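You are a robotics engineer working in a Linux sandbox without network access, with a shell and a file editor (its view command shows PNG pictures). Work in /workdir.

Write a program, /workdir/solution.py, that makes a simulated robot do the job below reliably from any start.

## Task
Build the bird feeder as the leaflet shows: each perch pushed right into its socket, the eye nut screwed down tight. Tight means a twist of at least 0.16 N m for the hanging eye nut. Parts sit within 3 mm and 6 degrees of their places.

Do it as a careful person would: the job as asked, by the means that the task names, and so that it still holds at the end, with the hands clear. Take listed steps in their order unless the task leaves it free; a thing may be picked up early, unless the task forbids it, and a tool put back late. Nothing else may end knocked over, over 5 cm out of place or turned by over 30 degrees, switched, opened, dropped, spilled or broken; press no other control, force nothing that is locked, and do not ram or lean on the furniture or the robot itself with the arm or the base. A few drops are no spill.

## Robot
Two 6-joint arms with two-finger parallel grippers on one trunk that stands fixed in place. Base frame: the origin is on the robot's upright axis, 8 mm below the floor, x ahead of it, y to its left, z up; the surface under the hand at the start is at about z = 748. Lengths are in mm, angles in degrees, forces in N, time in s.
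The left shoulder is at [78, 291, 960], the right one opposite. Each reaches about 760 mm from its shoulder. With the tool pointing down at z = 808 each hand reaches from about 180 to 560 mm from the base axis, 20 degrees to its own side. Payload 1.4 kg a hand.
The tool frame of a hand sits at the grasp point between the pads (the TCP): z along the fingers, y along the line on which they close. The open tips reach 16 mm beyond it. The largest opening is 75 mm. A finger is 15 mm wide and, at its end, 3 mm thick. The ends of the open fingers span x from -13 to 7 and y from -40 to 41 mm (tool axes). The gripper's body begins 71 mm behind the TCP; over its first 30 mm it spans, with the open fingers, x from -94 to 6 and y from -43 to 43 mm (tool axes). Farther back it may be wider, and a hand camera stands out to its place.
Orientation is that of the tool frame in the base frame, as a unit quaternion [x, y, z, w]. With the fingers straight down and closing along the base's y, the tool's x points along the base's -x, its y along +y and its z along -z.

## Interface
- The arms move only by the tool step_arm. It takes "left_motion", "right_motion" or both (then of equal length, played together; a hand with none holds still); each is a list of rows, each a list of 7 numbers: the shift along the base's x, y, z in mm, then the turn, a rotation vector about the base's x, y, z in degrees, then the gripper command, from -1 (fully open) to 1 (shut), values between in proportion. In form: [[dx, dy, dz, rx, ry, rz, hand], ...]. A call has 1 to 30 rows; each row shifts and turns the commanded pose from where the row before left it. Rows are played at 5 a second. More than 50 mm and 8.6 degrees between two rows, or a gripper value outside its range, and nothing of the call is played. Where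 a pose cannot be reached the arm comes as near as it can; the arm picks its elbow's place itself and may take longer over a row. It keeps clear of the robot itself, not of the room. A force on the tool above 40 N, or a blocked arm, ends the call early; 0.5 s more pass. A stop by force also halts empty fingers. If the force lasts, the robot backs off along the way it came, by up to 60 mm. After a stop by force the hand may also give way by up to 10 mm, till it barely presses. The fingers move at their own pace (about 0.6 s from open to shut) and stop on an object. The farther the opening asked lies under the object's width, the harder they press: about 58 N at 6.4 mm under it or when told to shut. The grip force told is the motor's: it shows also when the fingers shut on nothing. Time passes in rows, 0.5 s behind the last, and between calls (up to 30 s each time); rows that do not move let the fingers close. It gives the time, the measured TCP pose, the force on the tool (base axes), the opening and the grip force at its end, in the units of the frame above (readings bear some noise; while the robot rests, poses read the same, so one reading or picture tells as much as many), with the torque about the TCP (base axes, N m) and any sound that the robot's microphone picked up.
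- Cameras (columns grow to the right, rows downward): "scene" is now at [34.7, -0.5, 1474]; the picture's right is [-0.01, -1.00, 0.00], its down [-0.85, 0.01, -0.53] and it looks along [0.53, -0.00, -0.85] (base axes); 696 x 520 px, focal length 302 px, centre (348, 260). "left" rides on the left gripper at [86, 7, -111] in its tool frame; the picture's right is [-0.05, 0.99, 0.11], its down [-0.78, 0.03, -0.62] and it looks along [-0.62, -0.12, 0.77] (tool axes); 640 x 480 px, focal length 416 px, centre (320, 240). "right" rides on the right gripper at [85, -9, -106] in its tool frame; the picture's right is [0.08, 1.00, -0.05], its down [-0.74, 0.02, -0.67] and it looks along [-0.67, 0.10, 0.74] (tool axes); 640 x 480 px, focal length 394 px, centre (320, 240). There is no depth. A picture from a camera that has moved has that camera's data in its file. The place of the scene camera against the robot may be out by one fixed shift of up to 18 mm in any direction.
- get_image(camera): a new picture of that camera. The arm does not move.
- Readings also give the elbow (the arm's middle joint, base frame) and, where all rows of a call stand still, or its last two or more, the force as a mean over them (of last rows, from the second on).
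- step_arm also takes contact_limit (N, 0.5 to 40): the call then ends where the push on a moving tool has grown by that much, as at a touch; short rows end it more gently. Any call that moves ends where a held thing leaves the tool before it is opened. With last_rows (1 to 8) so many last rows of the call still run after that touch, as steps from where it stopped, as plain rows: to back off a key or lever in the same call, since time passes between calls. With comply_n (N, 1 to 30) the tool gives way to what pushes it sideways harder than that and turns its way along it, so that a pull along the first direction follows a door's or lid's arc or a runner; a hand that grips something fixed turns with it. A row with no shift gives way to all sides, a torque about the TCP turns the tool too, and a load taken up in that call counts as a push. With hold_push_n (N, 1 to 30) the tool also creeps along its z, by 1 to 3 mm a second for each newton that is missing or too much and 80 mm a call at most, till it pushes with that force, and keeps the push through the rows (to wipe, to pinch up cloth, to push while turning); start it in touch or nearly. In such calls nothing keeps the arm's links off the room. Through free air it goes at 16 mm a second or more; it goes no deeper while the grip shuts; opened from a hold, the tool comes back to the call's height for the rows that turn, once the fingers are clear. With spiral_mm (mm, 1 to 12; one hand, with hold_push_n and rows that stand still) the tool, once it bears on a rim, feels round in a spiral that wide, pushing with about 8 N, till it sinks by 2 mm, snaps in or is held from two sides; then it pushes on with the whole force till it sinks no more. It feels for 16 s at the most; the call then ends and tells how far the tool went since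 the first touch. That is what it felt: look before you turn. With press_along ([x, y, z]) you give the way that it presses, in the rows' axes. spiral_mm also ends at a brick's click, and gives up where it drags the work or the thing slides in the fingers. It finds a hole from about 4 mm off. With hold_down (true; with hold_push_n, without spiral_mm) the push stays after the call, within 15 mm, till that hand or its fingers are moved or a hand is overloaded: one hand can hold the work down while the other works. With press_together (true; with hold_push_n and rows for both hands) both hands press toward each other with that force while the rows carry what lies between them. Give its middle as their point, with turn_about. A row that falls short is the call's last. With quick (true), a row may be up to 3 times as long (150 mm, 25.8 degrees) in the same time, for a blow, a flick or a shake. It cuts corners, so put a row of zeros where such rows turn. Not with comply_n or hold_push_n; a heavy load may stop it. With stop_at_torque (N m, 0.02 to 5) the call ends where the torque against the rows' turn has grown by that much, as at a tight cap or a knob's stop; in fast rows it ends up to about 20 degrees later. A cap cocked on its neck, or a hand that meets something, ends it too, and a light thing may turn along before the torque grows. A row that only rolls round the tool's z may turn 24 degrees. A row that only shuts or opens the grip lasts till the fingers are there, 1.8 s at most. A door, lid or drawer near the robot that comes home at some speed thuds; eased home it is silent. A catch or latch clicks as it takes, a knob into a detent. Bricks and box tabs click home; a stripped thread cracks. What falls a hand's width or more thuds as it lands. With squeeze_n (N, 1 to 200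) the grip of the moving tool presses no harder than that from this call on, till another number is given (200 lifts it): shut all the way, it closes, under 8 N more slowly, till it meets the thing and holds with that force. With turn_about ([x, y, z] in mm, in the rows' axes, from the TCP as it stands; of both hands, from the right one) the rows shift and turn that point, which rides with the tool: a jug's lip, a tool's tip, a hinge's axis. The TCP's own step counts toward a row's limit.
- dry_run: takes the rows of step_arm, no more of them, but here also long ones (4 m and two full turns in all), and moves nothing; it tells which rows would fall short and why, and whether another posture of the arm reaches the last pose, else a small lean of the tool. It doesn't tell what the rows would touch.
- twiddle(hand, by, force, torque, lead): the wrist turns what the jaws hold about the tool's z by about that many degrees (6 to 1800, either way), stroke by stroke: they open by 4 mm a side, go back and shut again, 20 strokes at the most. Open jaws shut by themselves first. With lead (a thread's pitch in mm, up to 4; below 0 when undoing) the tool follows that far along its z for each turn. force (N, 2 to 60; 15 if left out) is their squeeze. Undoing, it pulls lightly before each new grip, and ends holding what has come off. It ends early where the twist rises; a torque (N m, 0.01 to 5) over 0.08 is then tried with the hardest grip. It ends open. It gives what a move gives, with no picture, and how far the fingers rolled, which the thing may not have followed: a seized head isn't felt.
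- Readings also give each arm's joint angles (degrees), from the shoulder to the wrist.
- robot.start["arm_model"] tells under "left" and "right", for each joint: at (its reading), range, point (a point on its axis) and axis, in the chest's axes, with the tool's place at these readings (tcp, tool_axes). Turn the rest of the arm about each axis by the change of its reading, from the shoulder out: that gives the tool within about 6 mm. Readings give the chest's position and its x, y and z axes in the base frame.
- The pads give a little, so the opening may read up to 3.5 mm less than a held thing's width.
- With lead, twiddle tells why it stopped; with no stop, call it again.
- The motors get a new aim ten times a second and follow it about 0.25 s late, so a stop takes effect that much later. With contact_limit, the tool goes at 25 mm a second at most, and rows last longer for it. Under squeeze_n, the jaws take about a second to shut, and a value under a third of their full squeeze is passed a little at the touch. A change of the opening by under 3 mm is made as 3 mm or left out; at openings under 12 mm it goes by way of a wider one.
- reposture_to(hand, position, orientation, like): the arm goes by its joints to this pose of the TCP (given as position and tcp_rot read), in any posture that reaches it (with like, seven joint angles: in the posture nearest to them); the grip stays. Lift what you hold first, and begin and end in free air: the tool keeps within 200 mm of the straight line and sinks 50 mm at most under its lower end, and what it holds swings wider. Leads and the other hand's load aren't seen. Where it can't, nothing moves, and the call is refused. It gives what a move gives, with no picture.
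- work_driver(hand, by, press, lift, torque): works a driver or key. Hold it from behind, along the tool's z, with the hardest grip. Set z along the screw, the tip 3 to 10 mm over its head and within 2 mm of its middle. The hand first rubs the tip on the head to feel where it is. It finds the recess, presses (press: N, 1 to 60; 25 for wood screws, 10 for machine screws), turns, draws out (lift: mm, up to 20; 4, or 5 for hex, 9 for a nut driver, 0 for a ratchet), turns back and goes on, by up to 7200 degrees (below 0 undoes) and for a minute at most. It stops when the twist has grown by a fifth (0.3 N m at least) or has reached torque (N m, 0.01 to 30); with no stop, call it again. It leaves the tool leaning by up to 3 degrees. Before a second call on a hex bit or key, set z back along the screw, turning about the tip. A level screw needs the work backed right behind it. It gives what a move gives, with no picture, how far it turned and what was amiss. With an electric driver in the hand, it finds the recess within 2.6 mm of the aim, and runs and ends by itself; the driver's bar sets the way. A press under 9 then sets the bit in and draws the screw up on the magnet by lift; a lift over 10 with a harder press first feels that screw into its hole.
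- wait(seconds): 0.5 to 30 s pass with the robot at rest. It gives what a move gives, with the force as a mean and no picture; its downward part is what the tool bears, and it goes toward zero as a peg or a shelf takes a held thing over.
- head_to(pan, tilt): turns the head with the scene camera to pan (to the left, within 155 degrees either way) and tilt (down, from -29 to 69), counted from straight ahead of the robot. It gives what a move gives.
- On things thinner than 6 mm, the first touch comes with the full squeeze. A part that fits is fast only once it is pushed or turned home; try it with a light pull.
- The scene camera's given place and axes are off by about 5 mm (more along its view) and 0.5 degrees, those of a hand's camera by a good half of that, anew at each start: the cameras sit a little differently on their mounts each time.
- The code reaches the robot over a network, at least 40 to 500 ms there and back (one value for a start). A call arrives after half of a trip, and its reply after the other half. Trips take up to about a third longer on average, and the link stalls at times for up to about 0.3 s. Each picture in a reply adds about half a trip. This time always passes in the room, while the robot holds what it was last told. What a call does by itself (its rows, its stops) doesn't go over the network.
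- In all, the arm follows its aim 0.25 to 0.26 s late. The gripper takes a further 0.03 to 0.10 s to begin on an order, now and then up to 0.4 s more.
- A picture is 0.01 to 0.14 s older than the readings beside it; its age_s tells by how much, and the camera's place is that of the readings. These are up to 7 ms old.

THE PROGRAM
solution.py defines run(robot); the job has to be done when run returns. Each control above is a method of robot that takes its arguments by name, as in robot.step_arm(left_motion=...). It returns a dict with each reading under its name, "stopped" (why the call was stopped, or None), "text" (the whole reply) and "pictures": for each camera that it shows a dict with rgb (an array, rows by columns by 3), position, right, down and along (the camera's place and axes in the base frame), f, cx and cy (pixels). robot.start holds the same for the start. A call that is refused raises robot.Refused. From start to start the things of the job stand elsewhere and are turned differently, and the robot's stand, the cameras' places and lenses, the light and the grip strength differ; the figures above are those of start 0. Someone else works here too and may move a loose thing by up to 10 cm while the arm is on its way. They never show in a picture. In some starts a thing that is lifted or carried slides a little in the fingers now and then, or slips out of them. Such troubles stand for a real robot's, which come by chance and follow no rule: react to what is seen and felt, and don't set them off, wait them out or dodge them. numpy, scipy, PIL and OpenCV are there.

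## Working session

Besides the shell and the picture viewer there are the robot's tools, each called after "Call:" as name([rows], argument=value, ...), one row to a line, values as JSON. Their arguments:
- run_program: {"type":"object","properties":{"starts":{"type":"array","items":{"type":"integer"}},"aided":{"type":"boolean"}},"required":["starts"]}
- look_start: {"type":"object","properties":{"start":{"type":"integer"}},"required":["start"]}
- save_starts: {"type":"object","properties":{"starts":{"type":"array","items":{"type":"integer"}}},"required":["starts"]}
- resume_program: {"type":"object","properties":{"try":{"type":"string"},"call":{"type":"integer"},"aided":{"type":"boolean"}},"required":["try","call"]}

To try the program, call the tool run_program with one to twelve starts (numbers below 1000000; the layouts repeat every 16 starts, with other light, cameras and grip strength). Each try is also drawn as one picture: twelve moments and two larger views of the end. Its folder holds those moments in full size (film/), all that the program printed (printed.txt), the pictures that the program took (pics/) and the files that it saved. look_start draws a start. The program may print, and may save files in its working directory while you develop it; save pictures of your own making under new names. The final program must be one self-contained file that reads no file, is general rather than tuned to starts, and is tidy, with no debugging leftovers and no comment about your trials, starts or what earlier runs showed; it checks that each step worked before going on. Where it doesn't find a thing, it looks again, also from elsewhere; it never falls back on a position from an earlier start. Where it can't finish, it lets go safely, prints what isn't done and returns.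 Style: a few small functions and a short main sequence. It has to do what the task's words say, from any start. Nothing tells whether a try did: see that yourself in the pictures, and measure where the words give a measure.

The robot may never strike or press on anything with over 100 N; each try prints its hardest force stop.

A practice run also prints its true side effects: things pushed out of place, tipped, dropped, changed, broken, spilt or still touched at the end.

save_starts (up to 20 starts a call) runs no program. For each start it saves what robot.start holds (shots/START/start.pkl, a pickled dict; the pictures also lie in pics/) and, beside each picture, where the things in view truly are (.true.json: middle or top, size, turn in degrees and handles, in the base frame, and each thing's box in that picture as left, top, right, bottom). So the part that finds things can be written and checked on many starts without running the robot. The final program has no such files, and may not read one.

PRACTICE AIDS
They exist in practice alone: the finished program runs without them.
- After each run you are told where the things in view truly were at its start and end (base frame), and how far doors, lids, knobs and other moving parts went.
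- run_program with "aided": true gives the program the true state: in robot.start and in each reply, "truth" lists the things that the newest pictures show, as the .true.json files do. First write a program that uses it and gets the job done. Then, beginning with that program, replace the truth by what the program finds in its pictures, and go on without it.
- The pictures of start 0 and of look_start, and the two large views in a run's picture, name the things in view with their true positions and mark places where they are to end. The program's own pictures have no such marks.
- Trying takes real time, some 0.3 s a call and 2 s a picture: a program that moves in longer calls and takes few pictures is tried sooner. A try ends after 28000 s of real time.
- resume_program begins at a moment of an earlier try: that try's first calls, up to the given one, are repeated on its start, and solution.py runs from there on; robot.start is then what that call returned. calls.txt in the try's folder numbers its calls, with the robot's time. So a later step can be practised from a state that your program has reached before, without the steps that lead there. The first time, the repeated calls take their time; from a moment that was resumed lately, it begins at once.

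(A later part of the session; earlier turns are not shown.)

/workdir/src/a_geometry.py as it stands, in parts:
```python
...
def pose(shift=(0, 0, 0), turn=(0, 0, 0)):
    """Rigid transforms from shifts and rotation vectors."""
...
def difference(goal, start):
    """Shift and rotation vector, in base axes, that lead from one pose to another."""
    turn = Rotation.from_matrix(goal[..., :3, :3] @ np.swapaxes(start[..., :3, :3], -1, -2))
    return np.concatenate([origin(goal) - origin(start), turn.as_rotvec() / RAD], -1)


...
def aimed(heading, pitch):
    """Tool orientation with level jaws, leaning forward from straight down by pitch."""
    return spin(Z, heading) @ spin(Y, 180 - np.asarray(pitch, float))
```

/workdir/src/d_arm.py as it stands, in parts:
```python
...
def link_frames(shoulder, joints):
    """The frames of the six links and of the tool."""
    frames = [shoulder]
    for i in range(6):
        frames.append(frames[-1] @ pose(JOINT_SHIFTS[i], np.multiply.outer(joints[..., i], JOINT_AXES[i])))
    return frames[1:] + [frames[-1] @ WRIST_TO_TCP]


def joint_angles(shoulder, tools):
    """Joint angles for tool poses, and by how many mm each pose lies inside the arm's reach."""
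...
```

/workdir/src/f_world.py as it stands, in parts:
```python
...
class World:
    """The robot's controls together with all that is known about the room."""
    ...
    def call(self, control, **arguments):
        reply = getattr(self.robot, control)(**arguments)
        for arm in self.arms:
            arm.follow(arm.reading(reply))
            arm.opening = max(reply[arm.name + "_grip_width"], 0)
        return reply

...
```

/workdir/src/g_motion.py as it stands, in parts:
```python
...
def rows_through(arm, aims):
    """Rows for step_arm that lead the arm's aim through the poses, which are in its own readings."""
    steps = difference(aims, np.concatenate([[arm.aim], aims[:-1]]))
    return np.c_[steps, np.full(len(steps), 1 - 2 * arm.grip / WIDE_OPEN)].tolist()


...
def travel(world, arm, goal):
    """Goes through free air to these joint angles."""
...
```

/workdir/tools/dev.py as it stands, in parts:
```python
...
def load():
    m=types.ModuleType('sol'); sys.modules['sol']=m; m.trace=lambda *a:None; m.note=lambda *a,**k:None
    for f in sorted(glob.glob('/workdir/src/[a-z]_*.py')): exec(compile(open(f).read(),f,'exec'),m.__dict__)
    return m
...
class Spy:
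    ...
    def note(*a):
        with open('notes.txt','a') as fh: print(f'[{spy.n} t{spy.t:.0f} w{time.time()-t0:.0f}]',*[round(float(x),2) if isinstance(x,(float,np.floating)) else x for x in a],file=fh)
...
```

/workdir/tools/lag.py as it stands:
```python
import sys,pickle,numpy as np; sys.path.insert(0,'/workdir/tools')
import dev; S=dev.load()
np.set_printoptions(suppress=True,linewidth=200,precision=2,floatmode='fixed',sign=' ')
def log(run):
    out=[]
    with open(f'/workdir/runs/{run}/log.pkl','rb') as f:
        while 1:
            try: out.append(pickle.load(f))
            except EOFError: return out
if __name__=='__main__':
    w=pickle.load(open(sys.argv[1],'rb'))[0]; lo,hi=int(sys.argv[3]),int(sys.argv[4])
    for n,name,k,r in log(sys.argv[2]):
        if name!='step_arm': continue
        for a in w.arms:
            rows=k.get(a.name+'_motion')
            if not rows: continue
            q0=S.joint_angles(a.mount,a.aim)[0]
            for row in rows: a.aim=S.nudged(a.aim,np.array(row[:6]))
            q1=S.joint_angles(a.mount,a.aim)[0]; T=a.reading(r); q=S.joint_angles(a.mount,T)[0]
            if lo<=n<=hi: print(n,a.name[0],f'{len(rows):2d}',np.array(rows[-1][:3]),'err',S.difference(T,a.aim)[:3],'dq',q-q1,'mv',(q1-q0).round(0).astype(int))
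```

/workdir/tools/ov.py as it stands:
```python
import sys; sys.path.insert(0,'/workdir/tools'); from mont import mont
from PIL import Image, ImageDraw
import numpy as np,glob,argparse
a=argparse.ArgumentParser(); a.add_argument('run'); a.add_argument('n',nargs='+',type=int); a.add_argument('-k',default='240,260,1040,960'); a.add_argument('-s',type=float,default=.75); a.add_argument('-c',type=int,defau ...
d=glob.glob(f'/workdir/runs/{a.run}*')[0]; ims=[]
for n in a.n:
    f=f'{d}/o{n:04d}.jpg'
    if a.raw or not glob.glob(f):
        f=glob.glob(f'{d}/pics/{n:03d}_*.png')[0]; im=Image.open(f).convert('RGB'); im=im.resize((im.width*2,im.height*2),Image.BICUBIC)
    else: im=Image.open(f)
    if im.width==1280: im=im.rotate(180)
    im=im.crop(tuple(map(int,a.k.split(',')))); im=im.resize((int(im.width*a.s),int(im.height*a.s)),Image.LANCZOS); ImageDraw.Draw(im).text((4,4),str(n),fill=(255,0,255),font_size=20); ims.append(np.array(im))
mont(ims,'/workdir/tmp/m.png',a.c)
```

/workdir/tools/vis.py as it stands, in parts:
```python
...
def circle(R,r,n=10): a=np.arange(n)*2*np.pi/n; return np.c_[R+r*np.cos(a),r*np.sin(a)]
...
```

View /workdir/start0/pics/000_scene.png

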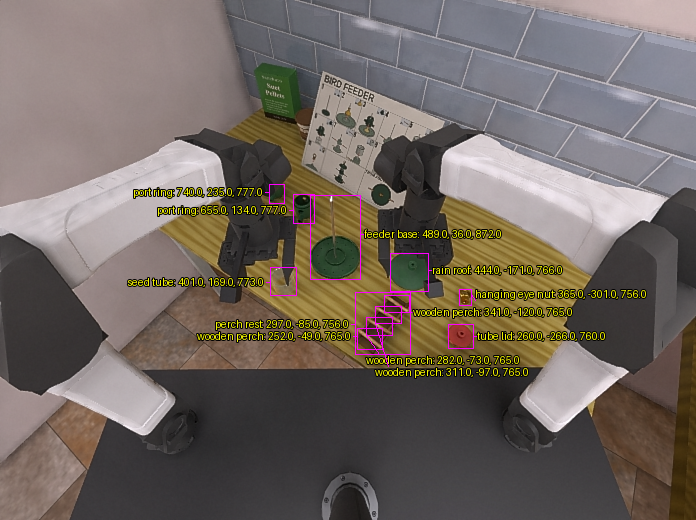

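```bash
cd /workdir && ls tmp runs/014_start3 runs/014_start3/film | head -120; cat runs/014_start3/notes.txt | cut -c1-220
```

```text
runs/014_start3:
calls.txt
ck_lined.pkl
ck_one.pkl
film
film.png
log.pkl
notes.txt
o0099.jpg
o0101.jpg
o0108.jpg
o0109.jpg
o0111.jpg
o0112.jpg
o0114.jpg
o0115.jpg
o0117.jpg
o0118.jpg
o0120.jpg
o0121.jpg
o0123.jpg
o0124.jpg
o0126.jpg
o0127.jpg
o0129.jpg
o0130.jpg
o0132.jpg
o0133.jpg
o0135.jpg
o0136.jpg
o0138.jpg
o0139.jpg
o0141.jpg
o0142.jpg
o0144.jpg
o0145.jpg
o0147.jpg
o0148.jpg
o0150.jpg
o0151.jpg
o0154.jpg
o0155.jpg
pics
printed.txt
solution.py

runs/014_start3/film:
00_77s.png
01_83s.png
02_89s.png
03_104s.png
04_111s.png
05_118s.png
06_127s.png
07_134s.png
08_143s.png
09_161s.png
10_171s.png
11_179s.png

tmp:
V3.pkl
V3b.pkl
leaf.png
m.png
m0.png
m1.png
o00.png
o01.png
o02.png
o03.png
o04.png
o05.png
o06.png
o07.png
o08.png
o09.png
o10.png
o11.png
o12.png
o13.png
o14.png
o15.png
o16.png
o17.png
o18.png
o19.png
o20.png
o21.png
o22.png
o23.png
o24.png
o25.png
o26.png
o27.png
o28.png
o29.png
o30.png
o31.png
o32.png
o33.png
o34.png
o35.png
o36.png
o37.png
o38.png
o39.png
o40.png
o41.png
o42.png
o43.png
pnp_007_start10.pkl
pnp_007_start3.pkl
sets.pkl
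[96 t0 w0] [np.float64(42.561382693487175), np.float64(37.41960615726498), np.float64(25.545172397030797), np.float64(22.587003994451777)]
[99 t127 w6]   look right base:0.85/2 ring:0.74/4 ring:0.64/3 tube:0.67/5 tube:0.44/5 nut:0.68/18 perch:0.98/9 perch:0.98/1 perch:0.99/2 perch:0.98/1
[101 t129 w8]   look right perch:0.98/2
[102 t131 w9] grasp err [-1.9   0.02 -2.29 -0.05  0.44 -0.09]
[103 t132 w11] grip 7.0 [-1.98  0.11 -1.96  0.06  0.37 -0.18]
[105 t134 w14]   look right 
[105 t134 w14] in hand None [0. 0. 0. 0. 0. 0.]
[108 t140 w21]   look right base:0.53/17 ring:0.57/8
[109 t140 w22]   look left base:0.95/1 ring:0.83/0 perch:0.94/1
[109 t140 w22] line up [-3.44 -0.26 -3.85] [-2.01  5.14 -3.44  0.18  0.23  0.58]
[111 t143 w26]   look right base:0.55/17 ring:0.32/18
[112 t143 w27]   look left base:0.95/0 ring:0.84/0 perch:0.86/3
[112 t143 w27] line up [ 0.71  0.07 -2.32] [-0.1   2.97 -1.29  0.06  0.29 -0.21]
[114 t146 w32]   look right base:0.62/10 ring:0.45/6
[115 t146 w33]   look left base:0.96/7 ring:0.84/0 perch:0.97/2
[115 t146 w33] line up [2.08 0.15 3.07] [ 1.44  9.91  4.21 -0.17 -1.51  0.43]
[117 t150 w39]   look right base:0.63/4 ring:0.64/3
[118 t150 w40]   look left base:0.96/1 ring:0.84/0 perch:0.93/3
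[118 t150 w40] line up [ 2.98  0.19 10.64] [ 1.91 14.67  9.06  0.96 -1.12  0.76]
[120 t153 w45]   look right base:0.64/8 ring:0.64/4
[121 t153 w46]   look left base:0.95/0 ring:0.85/0 perch:0.94/3
[121 t153 w46] line up [ 0.29  0.03 -1.55] [-1.62  4.31 -1.29 -0.04  0.6  -0.75]
[123 t156 w50]   look right base:0.63/16 ring:0.65/0
[124 t156 w51]   look left base:0.95/0 ring:0.84/0 perch:0.97/2
[124 t156 w51] line up [2.01 0.16 1.66] [ 1.49 -0.15  1.78 -0.77 -0.18 -0.85]
[126 t160 w55]   look right base:0.61/9 ring:0.49/7
[127 t160 w56]   look left base:0.95/0 ring:0.84/0 perch:0.81/3
[127 t160 w56] line up [ 0.4   0.03 -0.09] [ 0.79  0.72  0.57 -0.19  0.17 -0.23]
[127 t160 w56] CHECKPOINT lined call 127
[129 t161 w58]   look right base:0.80/2 ring:0.71/1
[130 t161 w59]   look left base:0.95/4 ring:0.82/0 perch:1.00/1
[130 t161 w59] in 0 [-3.97 -5.55  7.32 -1.18 -0.23 -0.22] base [531.05  53.57 741.76] ring [-0.36 -0.13  0.73  0.29 -0.13 -0.15] [-4.6, -1.6, -0.1] []
[132 t163 w61]   look right base:0.83/2 ring:0.77/0
[133 t163 w62]   look left base:0.95/2 ring:0.80/2 perch:0.96/1
[133 t163 w62] in 4 [ 2.03 -4.93  7.07 -1.17 -0.42  1.1 ] base [531.    53.76 741.78] ring [-0.25 -0.22  0.66  0.34 -0.01 -0.36] [-7.3, -1.5, -0.1] []
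[135 t165 w67]   look right base:0.82/1 ring:0.57/1
[136 t165 w68]   look left base:0.95/3 ring:0.83/3 perch:0.80/0
[136 t165 w68] in 8 [ 1.92 -2.29 -1.34 -0.34 -0.05 -0.61] base [531.23  54.02 741.78] ring [-0.05 -0.32  0.64  0.38  0.19 -0.08] [-5.4, -2.2, -0.7] []
[138 t167 w72]   look right base:0.85/1 ring:0.73/2
[139 t167 w73]   look left base:0.95/2 ring:0.81/2 perch:1.00/0
[139 t167 w73] in 12 [ 1.81 -2.16  1.4  -0.42  0.27 -1.84] base [531.1   54.19 741.78] ring [ 0.13 -0.32  0.69  0.36  0.28  0.95] [-9.7, -5.4, 0.4] []
[141 t169 w77]   look right base:0.81/4 ring:0.44/5
[142 t169 w77]   look left base:0.95/8 ring:0.68/13 perch:1.00/0
[142 t169 w77] in 16 [ 2.35 -5.09  3.49 -1.06  0.35 -1.79] base [530.8   54.42 741.79] ring [ 0.08 -0.43  0.86  0.8   1.12  1.26] [-3.8, -3.5, -0.7] []
[144 t171 w81]   look right base:0.82/9 ring:0.53/11
[145 t171 w82]   look left base:0.95/18 ring:0.77/1
[145 t171 w82] in 19 [ 2.71 -7.08  3.09 -0.65  0.66 -1.42] base [530.5   54.57 741.71] ring [ 0.12 -0.57  1.17  0.67  1.71  0.98] [-8.5, -4.9, 0.5] []
[147 t173 w85]   look right base:0.82/13 ring:0.37/11
[148 t173 w86]   look left base:0.96/7 ring:0.60/15
[148 t173 w86] in 23 [ 3.05 -6.21  1.24 -0.    2.67 -1.78] base [530.41  57.08 741.64] ring [ 0.18 -0.5   1.01  0.09  0.86  1.33] [-1.8, -4.3, -0.6] []
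[150 t175 w91]   look right base:0.51/26 ring:0.50/12
[151 t175 w92]   look left base:0.57/37 ring:0.51/12
[151 t175 w92] in 28 [ 6.17 -5.96  0.42 -0.71  2.02 -2.02] base [532.1   61.37 741.59] ring [ 0.27 -0.37  0.73 -0.11  1.13  1.72] [3.5, -1.2, 0.7] []
[154 t178 w95]   look right base:0.44/18 ring:0.56/7 ring:0.49/9 perch:0.74/2
[155 t178 w96]   look left base:0.66/3 roof:0.92/23 ring:0.61/3 lid:0.88/7 nut:0.83/3 perch:0.97/21 perch:0.38/4 perch:0.85/3 perch:0.85/1
[155 t178 w96] end [20.04 -1.86  3.02 -0.63 -1.26  0.75]
[155 t178 w96] CHECKPOINT one call 155
```

View /workdir/tmp/leaf.png

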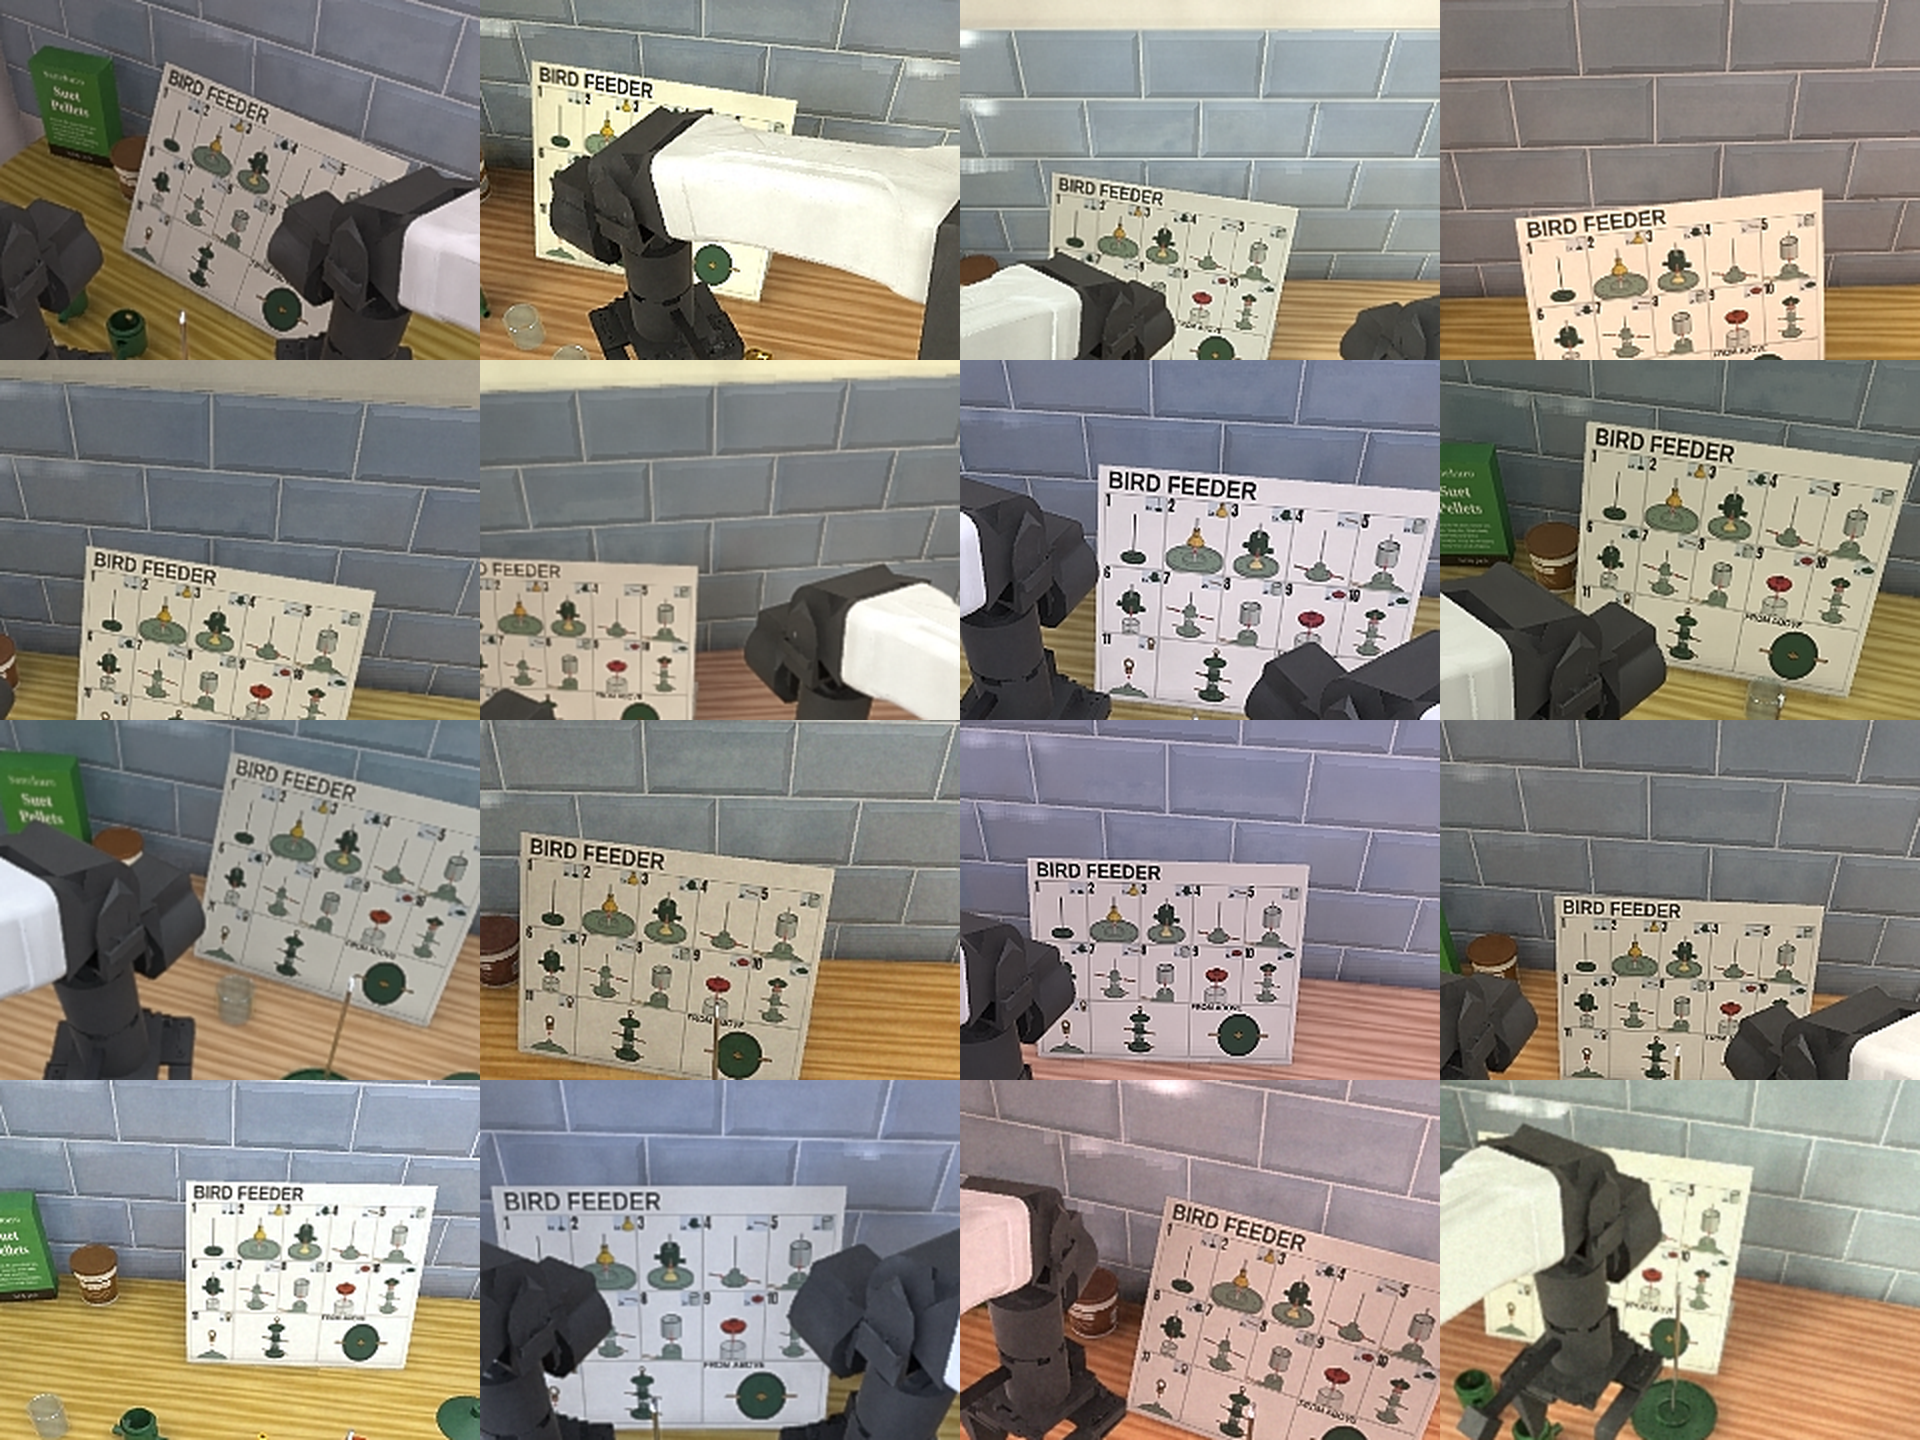

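View /workdir/runs/014_start3/film.png

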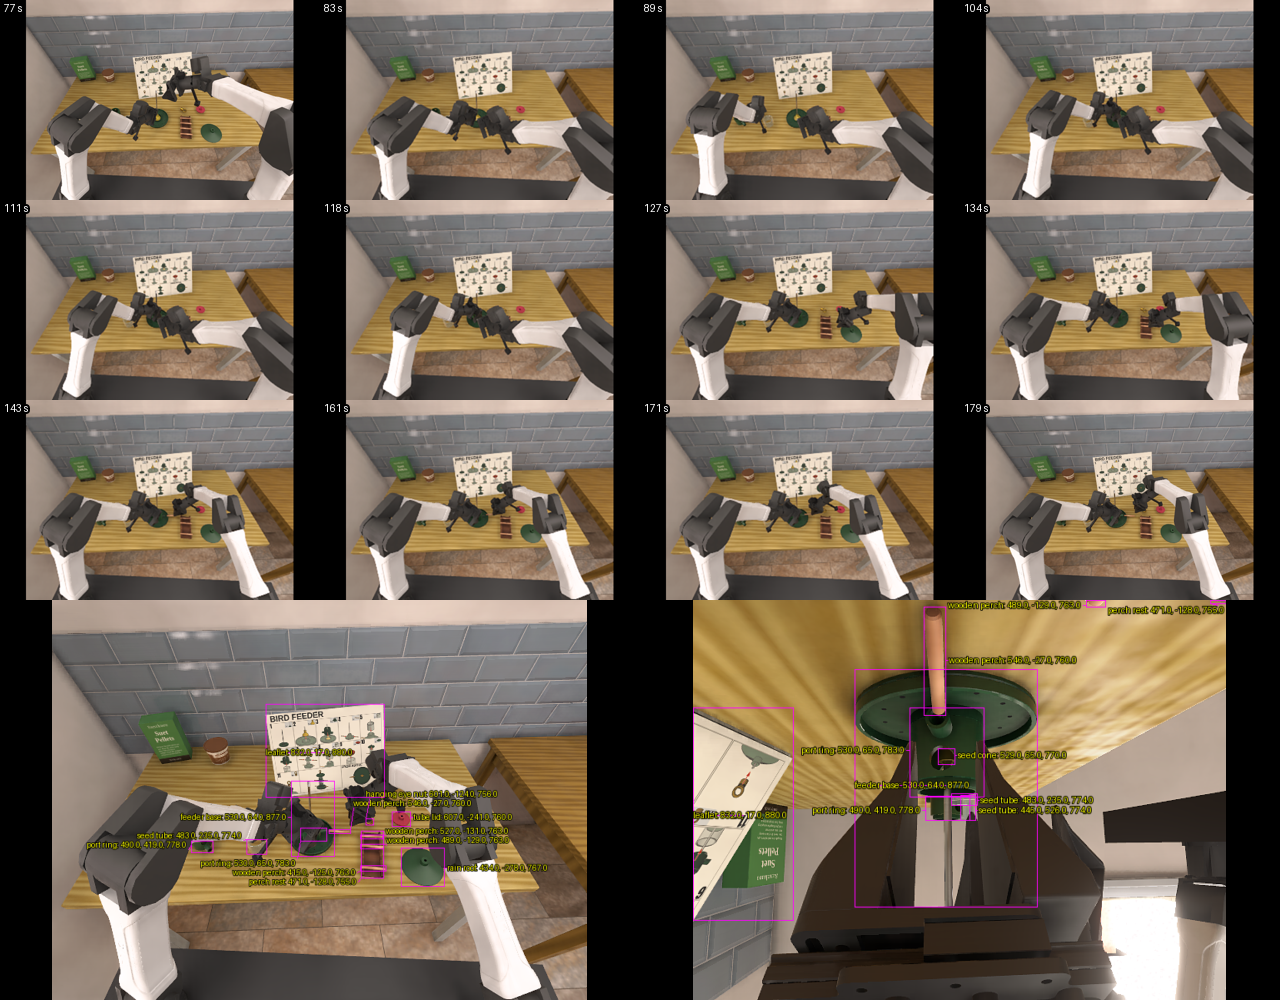

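```bash
cd /workdir && python tools/ov.py 014 126 127 129 130 135 136 -c 3 -s 0.6 -k 140,160,1140,960
```

```text
(no output)
```

View /workdir/tmp/m.png

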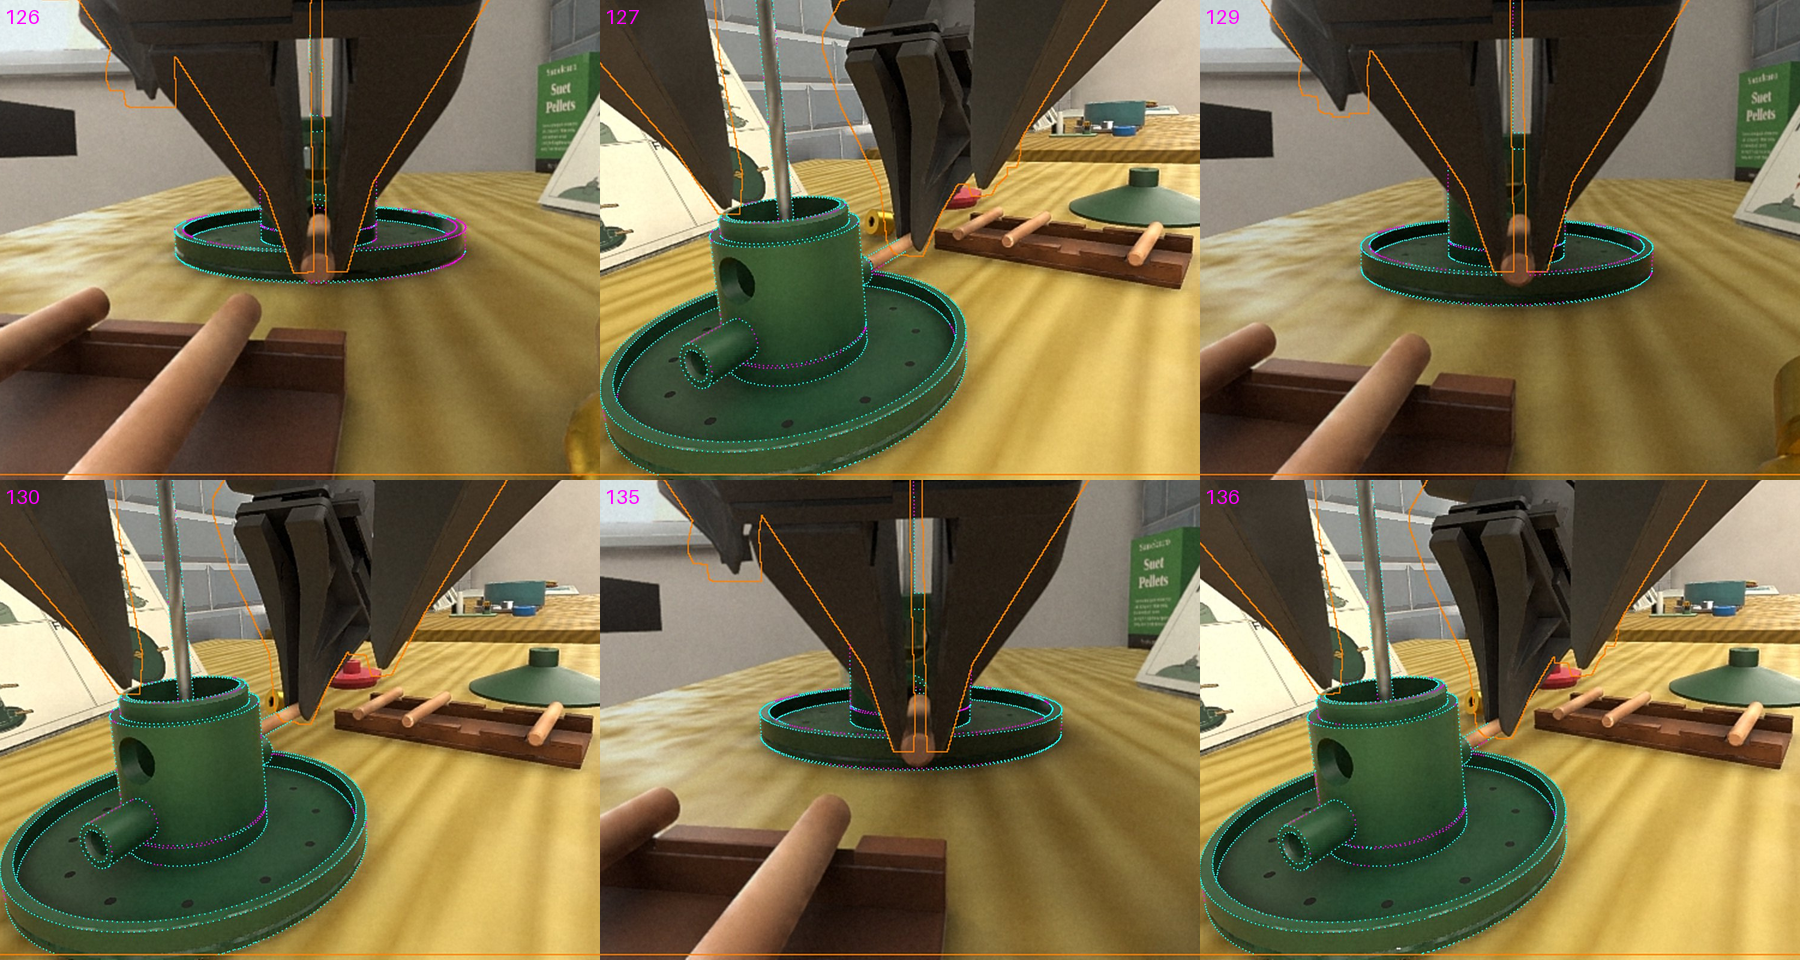

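```bash
cd /workdir && cat > exp.py <<'E'
def experiment(robot):
    w=World(robot); L,R=w.arms; rng=np.random.default_rng(1)
    q0=[joint_angles(a.mount,pose((480,y,900))@aimed(h,45))[0] for a,y,h in ((L,200,-40),(R,-200,40))]
    note(q0)
    for a,q in zip(w.arms,q0): travel(w,a,q)
    out=[]
    def go(dq,rows=1,tag=''):
        k={}
        for a,q,d in zip(w.arms,q0,dq):
            qa=joint_angles(a.mount,a.aim)[0]
            aims=link_frames(a.mount,np.linspace(qa,q+d,rows+1)[1:])[-1]
            k[a.name+'_motion']=rows_through(a,aims); a.aim=aims[-1]
        r=w.call('step_arm',**k)
        out.append((tag,rows,r['t'],np.array(q0)+dq,np.array([a.joints for a in w.arms]),[r[a.name+'_joint angles'] for a in w.arms],[r[a.name+'_contact_force']+r[a.name+'_torque'] for a in w.arms]))
    d=np.zeros((2,6)); sg=np.array([[1,1,1,1,1,1],[1,-1,1,-1,-1,1]])
    for s,n in ((.2,15),(-.2,30),(.2,30),(-.1,45)):
        for i in range(n): d=d+s*sg; go(d,1,'stair')
    for i in range(4): go(d,1,'hold')
    for i in range(140):
        st=rng.normal(size=(2,6))*rng.choice([.3,1,2])-.15*d
        d=d+st.clip(-2.5,2.5); go(d,int(rng.choice([2,2,5])),'rand')
    import pickle; pickle.dump(out,open('sysid.pkl','wb'))
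E
python - <<'E'
import sys; sys.path.insert(0,'tools')
from lag import log
n,name,k,r=[x for x in log('014_start3') if x[1]=='step_arm'][5]
print(k); print({a:b for a,b in r.items() if a!='text'}); print(r['text'])
E
```

```text
{'right_motion': [[0.23393977354965045, 0.006146948189467594, 5.881092731100466, -0.011337945767620313, -0.05112630603011371, 0.027415515607140797, 1.0], [0.46787954709924406, 0.012293896378935187, 11.762185462200819, -0.022675891535241254, -0.10225261206022446, 0.054831031214278896, 1.0], [0.4678795470993009, 0.012293896378935187, 11.762185462200932, -0.02267589153524142, -0.10225261206022593, 0.05483103121428037, 1.0], [0.46787954709924406, 0.012293896378935187, 11.762185462200819, -0.022675891535237202, -0.10225261206022541, 0.05483103121427989, 1.0], [0.23393977354965045, 0.006146948189467594, 5.881092731100466, -0.011337945767619845, -0.051126306030112076, 0.027415515607139306, 1.0]]}
{'stopped': None, 't': 133.8, 'left_position': [468.4, 79.7, 839.8], 'left_tcp_rot': [0.376, 0.837, -0.182, 0.353], 'left_contact_force': [-3.3, 2.6, 1.2], 'left_torque': [0.0, 0.0, 0.02], 'left_grip_width': 75.0, 'left_gripper_force': 0.0, 'left_joint angles': [22.6, 26.0, 0.0, 116.4, -5.3, 69.4, -17.6], 'left_elbow': [185.0, 247.9, 1196.9], 'right_position': [447.3, -152.7, 802.8], 'right_tcp_rot': [-0.609, 0.692, 0.301, 0.245], 'right_contact_force': [-0.1, 0.0, -1.8], 'right_torque': [0.0, -0.04, 0.03], 'right_grip_width': 7.0, 'right_gripper_force': 58.8, 'right_joint angles': [8.5, 38.8, 0.0, 99.2, 35.6, 44.8, -71.5], 'right_elbow': [242.9, -272.9, 1165.9], "right joints allow a turn about the tool's z of": [200.0, -40.0], 'chest position': [-0.2, 0.2, 959.9], 'chest axes': [[1.0, 0.0, 0.0], [0.0, 1.0, 0.0], [0.0, 0.0, 1.0]], 'head pan, tilt': [2.9, 48.3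], 'pictures': {}}
t: 133.8
left_position: [468.4, 79.7, 839.8]
left_tcp_rot: [0.376, 0.837, -0.182, 0.353]
left_contact_force: [-3.3, 2.6, 1.2]
left_torque: [0.0, 0.0, 0.02]
left_grip_width: 75.0
left_gripper_force: 0.0
left_joint angles: [22.6, 26.0, 0.0, 116.4, -5.3, 69.4, -17.6]
left_elbow: [185.0, 247.9, 1196.9]
right_position: [447.3, -152.7, 802.8]
right_tcp_rot: [-0.609, 0.692, 0.301, 0.245]
right_contact_force: [-0.1, 0.0, -1.8]
right_torque: [0.0, -0.04, 0.03]
right_grip_width: 7.0
right_gripper_force: 58.8
right_joint angles: [8.5, 38.8, 0.0, 99.2, 35.6, 44.8, -71.5]
right_elbow: [242.9, -272.9, 1165.9]
right joints allow a turn about the tool's z of: [200.0, -40.0]
chest position: [-0.2, 0.2, 959.9]
chest axes: [[1.0, 0.0, 0.0], [0.0, 1.0, 0.0], [0.0, 0.0, 1.0]]
head pan, tilt: [2.9, 48.3]
```

Call:
run_program(starts=[3])

```text
start 3: the program ran to its end; ended at 270 s after 266 calls; force stops 0; side effects: none; picture: runs/015_start3/film.png
truly, at the start (base frame, mm): feeder base middle [528.0, 56.0, 877.0], turned 102.0 degrees; seed cone middle [348.0, 401.0, 766.0], turned 148.0 degrees; port ring middle [538.0, 329.0, 778.0], turned 7.0 degrees; wooden perch middle [415.0, -125.0, 763.0], turned -93.0 degrees; wooden perch middle [452.0, -127.0, 763.0], turned 87.0 degrees; seed tube middle [483.0, 235.0, 774.0], turned 26.0 degrees; port ring middle [490.0, 419.0, 778.0], turned 49.0 degrees; wooden perch middle [489.0, -129.0, 763.0], turned -93.0 degrees; wooden perch middle [527.0, -131.0, 763.0], turned -91.0 degrees; seed tube middle [445.0, 526.0, 774.0], turned -17.0 degrees; tube lid middle [607.0, -241.0, 760.0], turned -165.0 degrees; rain roof middle [435.0, -279.0, 767.0], turned 172.0 degrees; hanging eye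 nut middle [601.0, -124.0, 756.0], turned -21.0 degrees; perch rest middle [471.0, -128.0, 755.0], turned -93.0 degrees
truly, at the end (base frame, mm): feeder base middle [528.0, 56.0, 877.0], turned 102.0 degrees; seed cone middle [348.0, 401.0, 766.0], turned 148.0 degrees; port ring middle [538.0, 329.0, 778.0], turned 7.0 degrees; wooden perch middle [415.0, -125.0, 763.0], turned -93.0 degrees; wooden perch middle [452.0, -127.0, 763.0], turned 87.0 degrees; seed tube middle [483.0, 235.0, 774.0], turned 26.0 degrees; port ring middle [490.0, 419.0, 778.0], turned 49.0 degrees; wooden perch middle [489.0, -129.0, 763.0], turned -93.0 degrees; wooden perch middle [527.0, -131.0, 763.0], turned -91.0 degrees; seed tube middle [445.0, 526.0, 774.0], turned -17.0 degrees; tube lid middle [607.0, -241.0, 760.0], turned -165.0 degrees; rain roof middle [435.0, -279.0, 767.0], turned 172.0 degrees; hanging eye nut middle [601.0, -124.0, 756.0], turned -21.0 degrees; perch rest middle [471.0, -128.0, 755.0], turned -93.0 degrees; leaflet middle [832.0, 17.0, 880.0], turned -78.0 degrees
```

```bash
cd /workdir && python -c "import matplotlib; print(matplotlib.__version__)"; cat > tools/plot.py <<'E'
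import numpy as np,cv2
COL=[(0,0,200),(200,0,0),(0,140,0),(0,140,220),(160,0,160),(0,0,0)]
def panel(series,title='',W=600,H=300,dots=True,lines=True):
    im=np.full((H,W,3),255,np.uint8); xs=np.concatenate([s[0] for s in series]); ys=np.concatenate([s[1] for s in series])
    x0,x1,y0,y1=xs.min(),xs.max()+1e-9,ys.min(),ys.max()+1e-9
    f=lambda x,y:np.c_[40+(np.asarray(x)-x0)/(x1-x0)*(W-50),H-20-(np.asarray(y)-y0)/(y1-y0)*(H-40)].round().astype(np.int32)
    def ticks(a,b):
        st=10**np.floor(np.log10((b-a)/3)); st*=[m for m in (1,2,5,10) if (b-a)/st/m<9][0]; return np.arange(np.ceil(a/st)*st,b,st)
    for t in ticks(y0,y1): p=f([x0,x1],[t,t]); cv2.line(im,tuple(p[0]),tuple(p[1]),(220,)*3); cv2.putText(im,f'{t:.3g}' if abs(t)>1e-9 else '0',(0,p[0][1]+4),0,.4,(0,0,0))
    for t in ticks(x0,x1): p=f([t,t],[y0,y1]); cv2.line(im,tuple(p[0]),tuple(p[1]),(220,)*3); cv2.putText(im,f'{t:.4g}' if abs(t)>1e-9 else '0',(p[0][0]-8,H-5),0,.4,(0,0,0))
    for s,c in zip(series,COL*3):
        p=f(*s)
        if lines: cv2.polylines(im,[p],False,c,1,cv2.LINE_AA)
        if dots:
            for q in p: cv2.circle(im,tuple(q),2,c,-1)
    cv2.putText(im,title,(45,14),0,.5,(0,0,0)); return im
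def sheet(ims,cols,path='/workdir/tmp/m.png'):
    while len(ims)%cols: ims.append(ims[0]*0+255)
    cv2.imwrite(path,np.vstack([np.hstack(ims[i:i+cols]) for i in range(0,len(ims),cols)]))
E
python - <<'E'
import sys,pickle,numpy as np; sys.path.insert(0,'tools')
from plot import *
o=pickle.load(open('runs/015_start3/sysid.pkl','rb'))
C=np.array([x[3] for x in o]);Q=np.array([x[4] for x in o]); n=np.arange(len(o))
sheet([panel([(n[:124],C[:124,a,j]-C[0,a,j]),(n[:124],Q[:124,a,j]-C[0,a,j])],f'arm{a} J{j+1}') for a in (0,1) for j in range(6)],3)
print(np.diff([x[2] for x in o])[:20]); print(open('runs/015_start3/notes.txt').read())
E
```

```text
[0.7 0.8 0.8 0.8 0.8 0.7 0.8 0.8 0.8 0.8 0.8 0.7 1.  0.8 0.9 0.8 0.7 0.8
 0.8 0.8]
[0 t0 w0] [array([ -7.15,  13.67, 116.22,  10.08,  22.55,  24.54]), array([  7.15,  13.67, 116.22,  10.08, -22.55, -24.54])]
Traceback (most recent call last):
  File "<string>", line 1, in <module>
    import matplotlib; print(matplotlib.__version__)
    ^^^^^^^^^^^^^^^^^
ModuleNotFoundError: No module named 'matplotlib'
```

View /workdir/tmp/m.png

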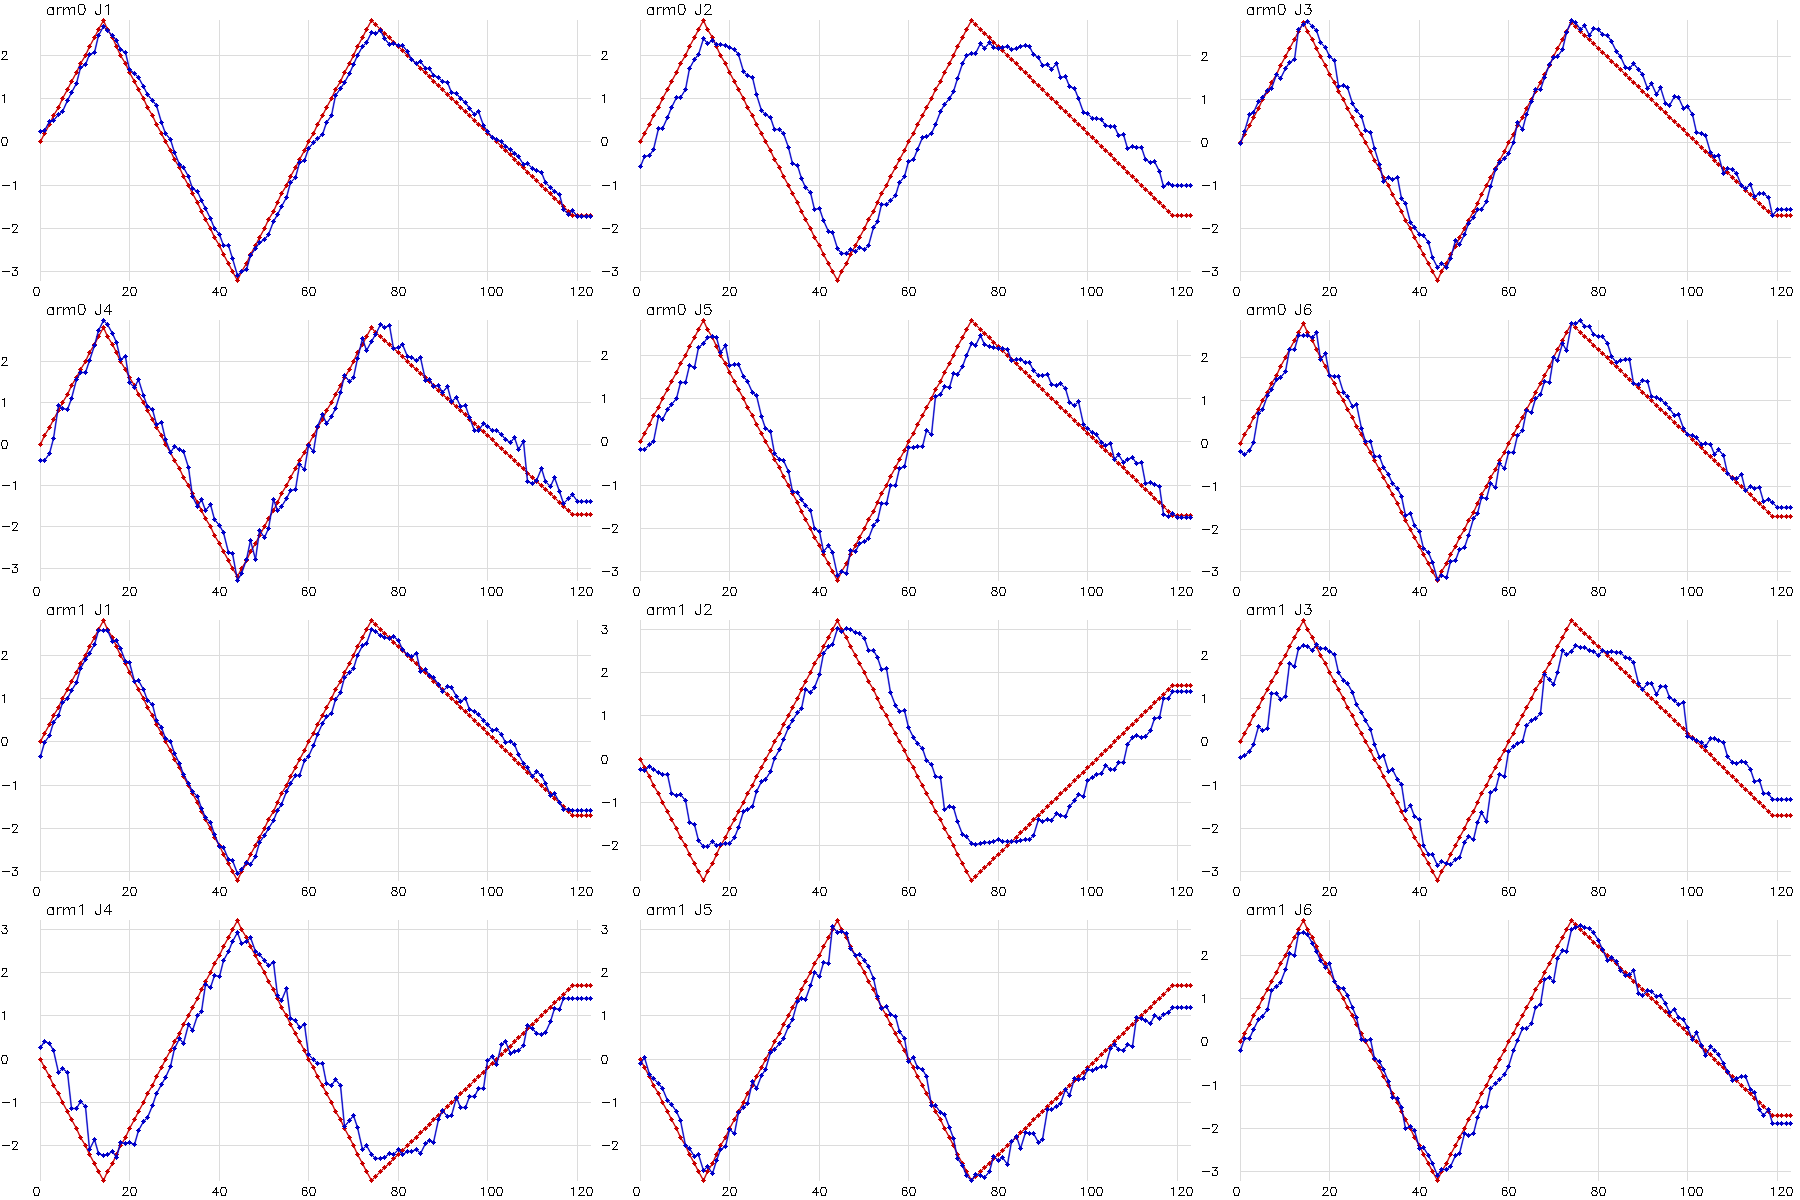

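```bash
cd /workdir && python - <<'E'
import sys,pickle,numpy as np; sys.path.insert(0,'tools')
from plot import *
import dev; S=dev.load(); np.set_printoptions(suppress=True,precision=2,linewidth=200)
o=pickle.load(open('runs/015_start3/sysid.pkl','rb'))
C=np.array([x[3] for x in o]);Q=np.array([x[4] for x in o]); n=np.arange(len(o)); rows=np.array([x[1] for x in o])
E=S.difference(S.link_frames(np.eye(4),Q.reshape(-1,6))[-1],S.link_frames(np.eye(4),C.reshape(-1,6))[-1]).reshape(-1,2,6)
ims=[panel([(n[:124],E[:124,a,j]) for j in range(3)],f'arm{a} xyz err') for a in (0,1)]+[panel([(n[:124],E[:124,0,j]) for j in range(3,6)],'rot')]
for a in (0,1):
  for j in range(6):
    x=(C[1:,a,j]-Q[:-1,a,j])[124:]; y=(Q[1:,a,j]-C[1:,a,j])[124:]; r=rows[125:]
    ims.append(panel([(x[r==2],y[r==2]),(x[r==5],y[r==5])],f'arm{a} J{j+1}: q-c vs c-qprev',lines=False))
sheet(ims,3)
e=(Q-C)[85:119]; print(e.std(0)); print(np.corrcoef(e.reshape(-1,12).T))
print([ (np.corrcoef(e[1:,a,j],e[:-1,a,j])[0,1]).round(2) for a in (0,1) for j in range(6)])
E
```

```text
[[0.09 0.12 0.18 0.2  0.17 0.12]
 [0.11 0.15 0.19 0.2  0.18 0.14]]
[[ 1.    0.54 -0.19 -0.17  0.88  0.18  0.16 -0.25  0.26 -0.29  0.25  0.21]
 [ 0.54  1.   -0.56  0.21  0.51  0.3   0.17 -0.38  0.41 -0.31  0.2   0.29]
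 [-0.19 -0.56  1.   -0.43 -0.05 -0.26 -0.01  0.34 -0.4   0.2   0.04 -0.04]
 [-0.17  0.21 -0.43  1.   -0.3   0.3   0.23 -0.33  0.07  0.05 -0.    0.14]
 [ 0.88  0.51 -0.05 -0.3   1.    0.21  0.14 -0.2   0.2  -0.29  0.31  0.25]
 [ 0.18  0.3  -0.26  0.3   0.21  1.   -0.13 -0.08  0.24 -0.26 -0.01 -0.1 ]
 [ 0.16  0.17 -0.01  0.23  0.14 -0.13  1.   -0.58  0.03  0.07  0.74  0.65]
 [-0.25 -0.38  0.34 -0.33 -0.2  -0.08 -0.58  1.   -0.64  0.35 -0.44 -0.67]
 [ 0.26  0.41 -0.4   0.07  0.2   0.24  0.03 -0.64  1.   -0.8   0.2   0.44]
 [-0.29 -0.31  0.2   0.05 -0.29 -0.26  0.07  0.35 -0.8   1.   -0.24 -0.44]
 [ 0.25  0.2   0.04 -0.    0.31 -0.01  0.74 -0.44  0.2  -0.24  1.    0.65]
 [ 0.21  0.29 -0.04  0.14  0.25 -0.1   0.65 -0.67  0.44 -0.44  0.65  1.  ]]
[np.float64(0.43), np.float64(0.43), np.float64(0.56), np.float64(0.26), np.float64(0.45), np.float64(0.15), np.float64(0.54), np.float64(0.51), np.float64(0.55), np.float64(0.42), np.float64(0.35), np.float64(0.32)]
```

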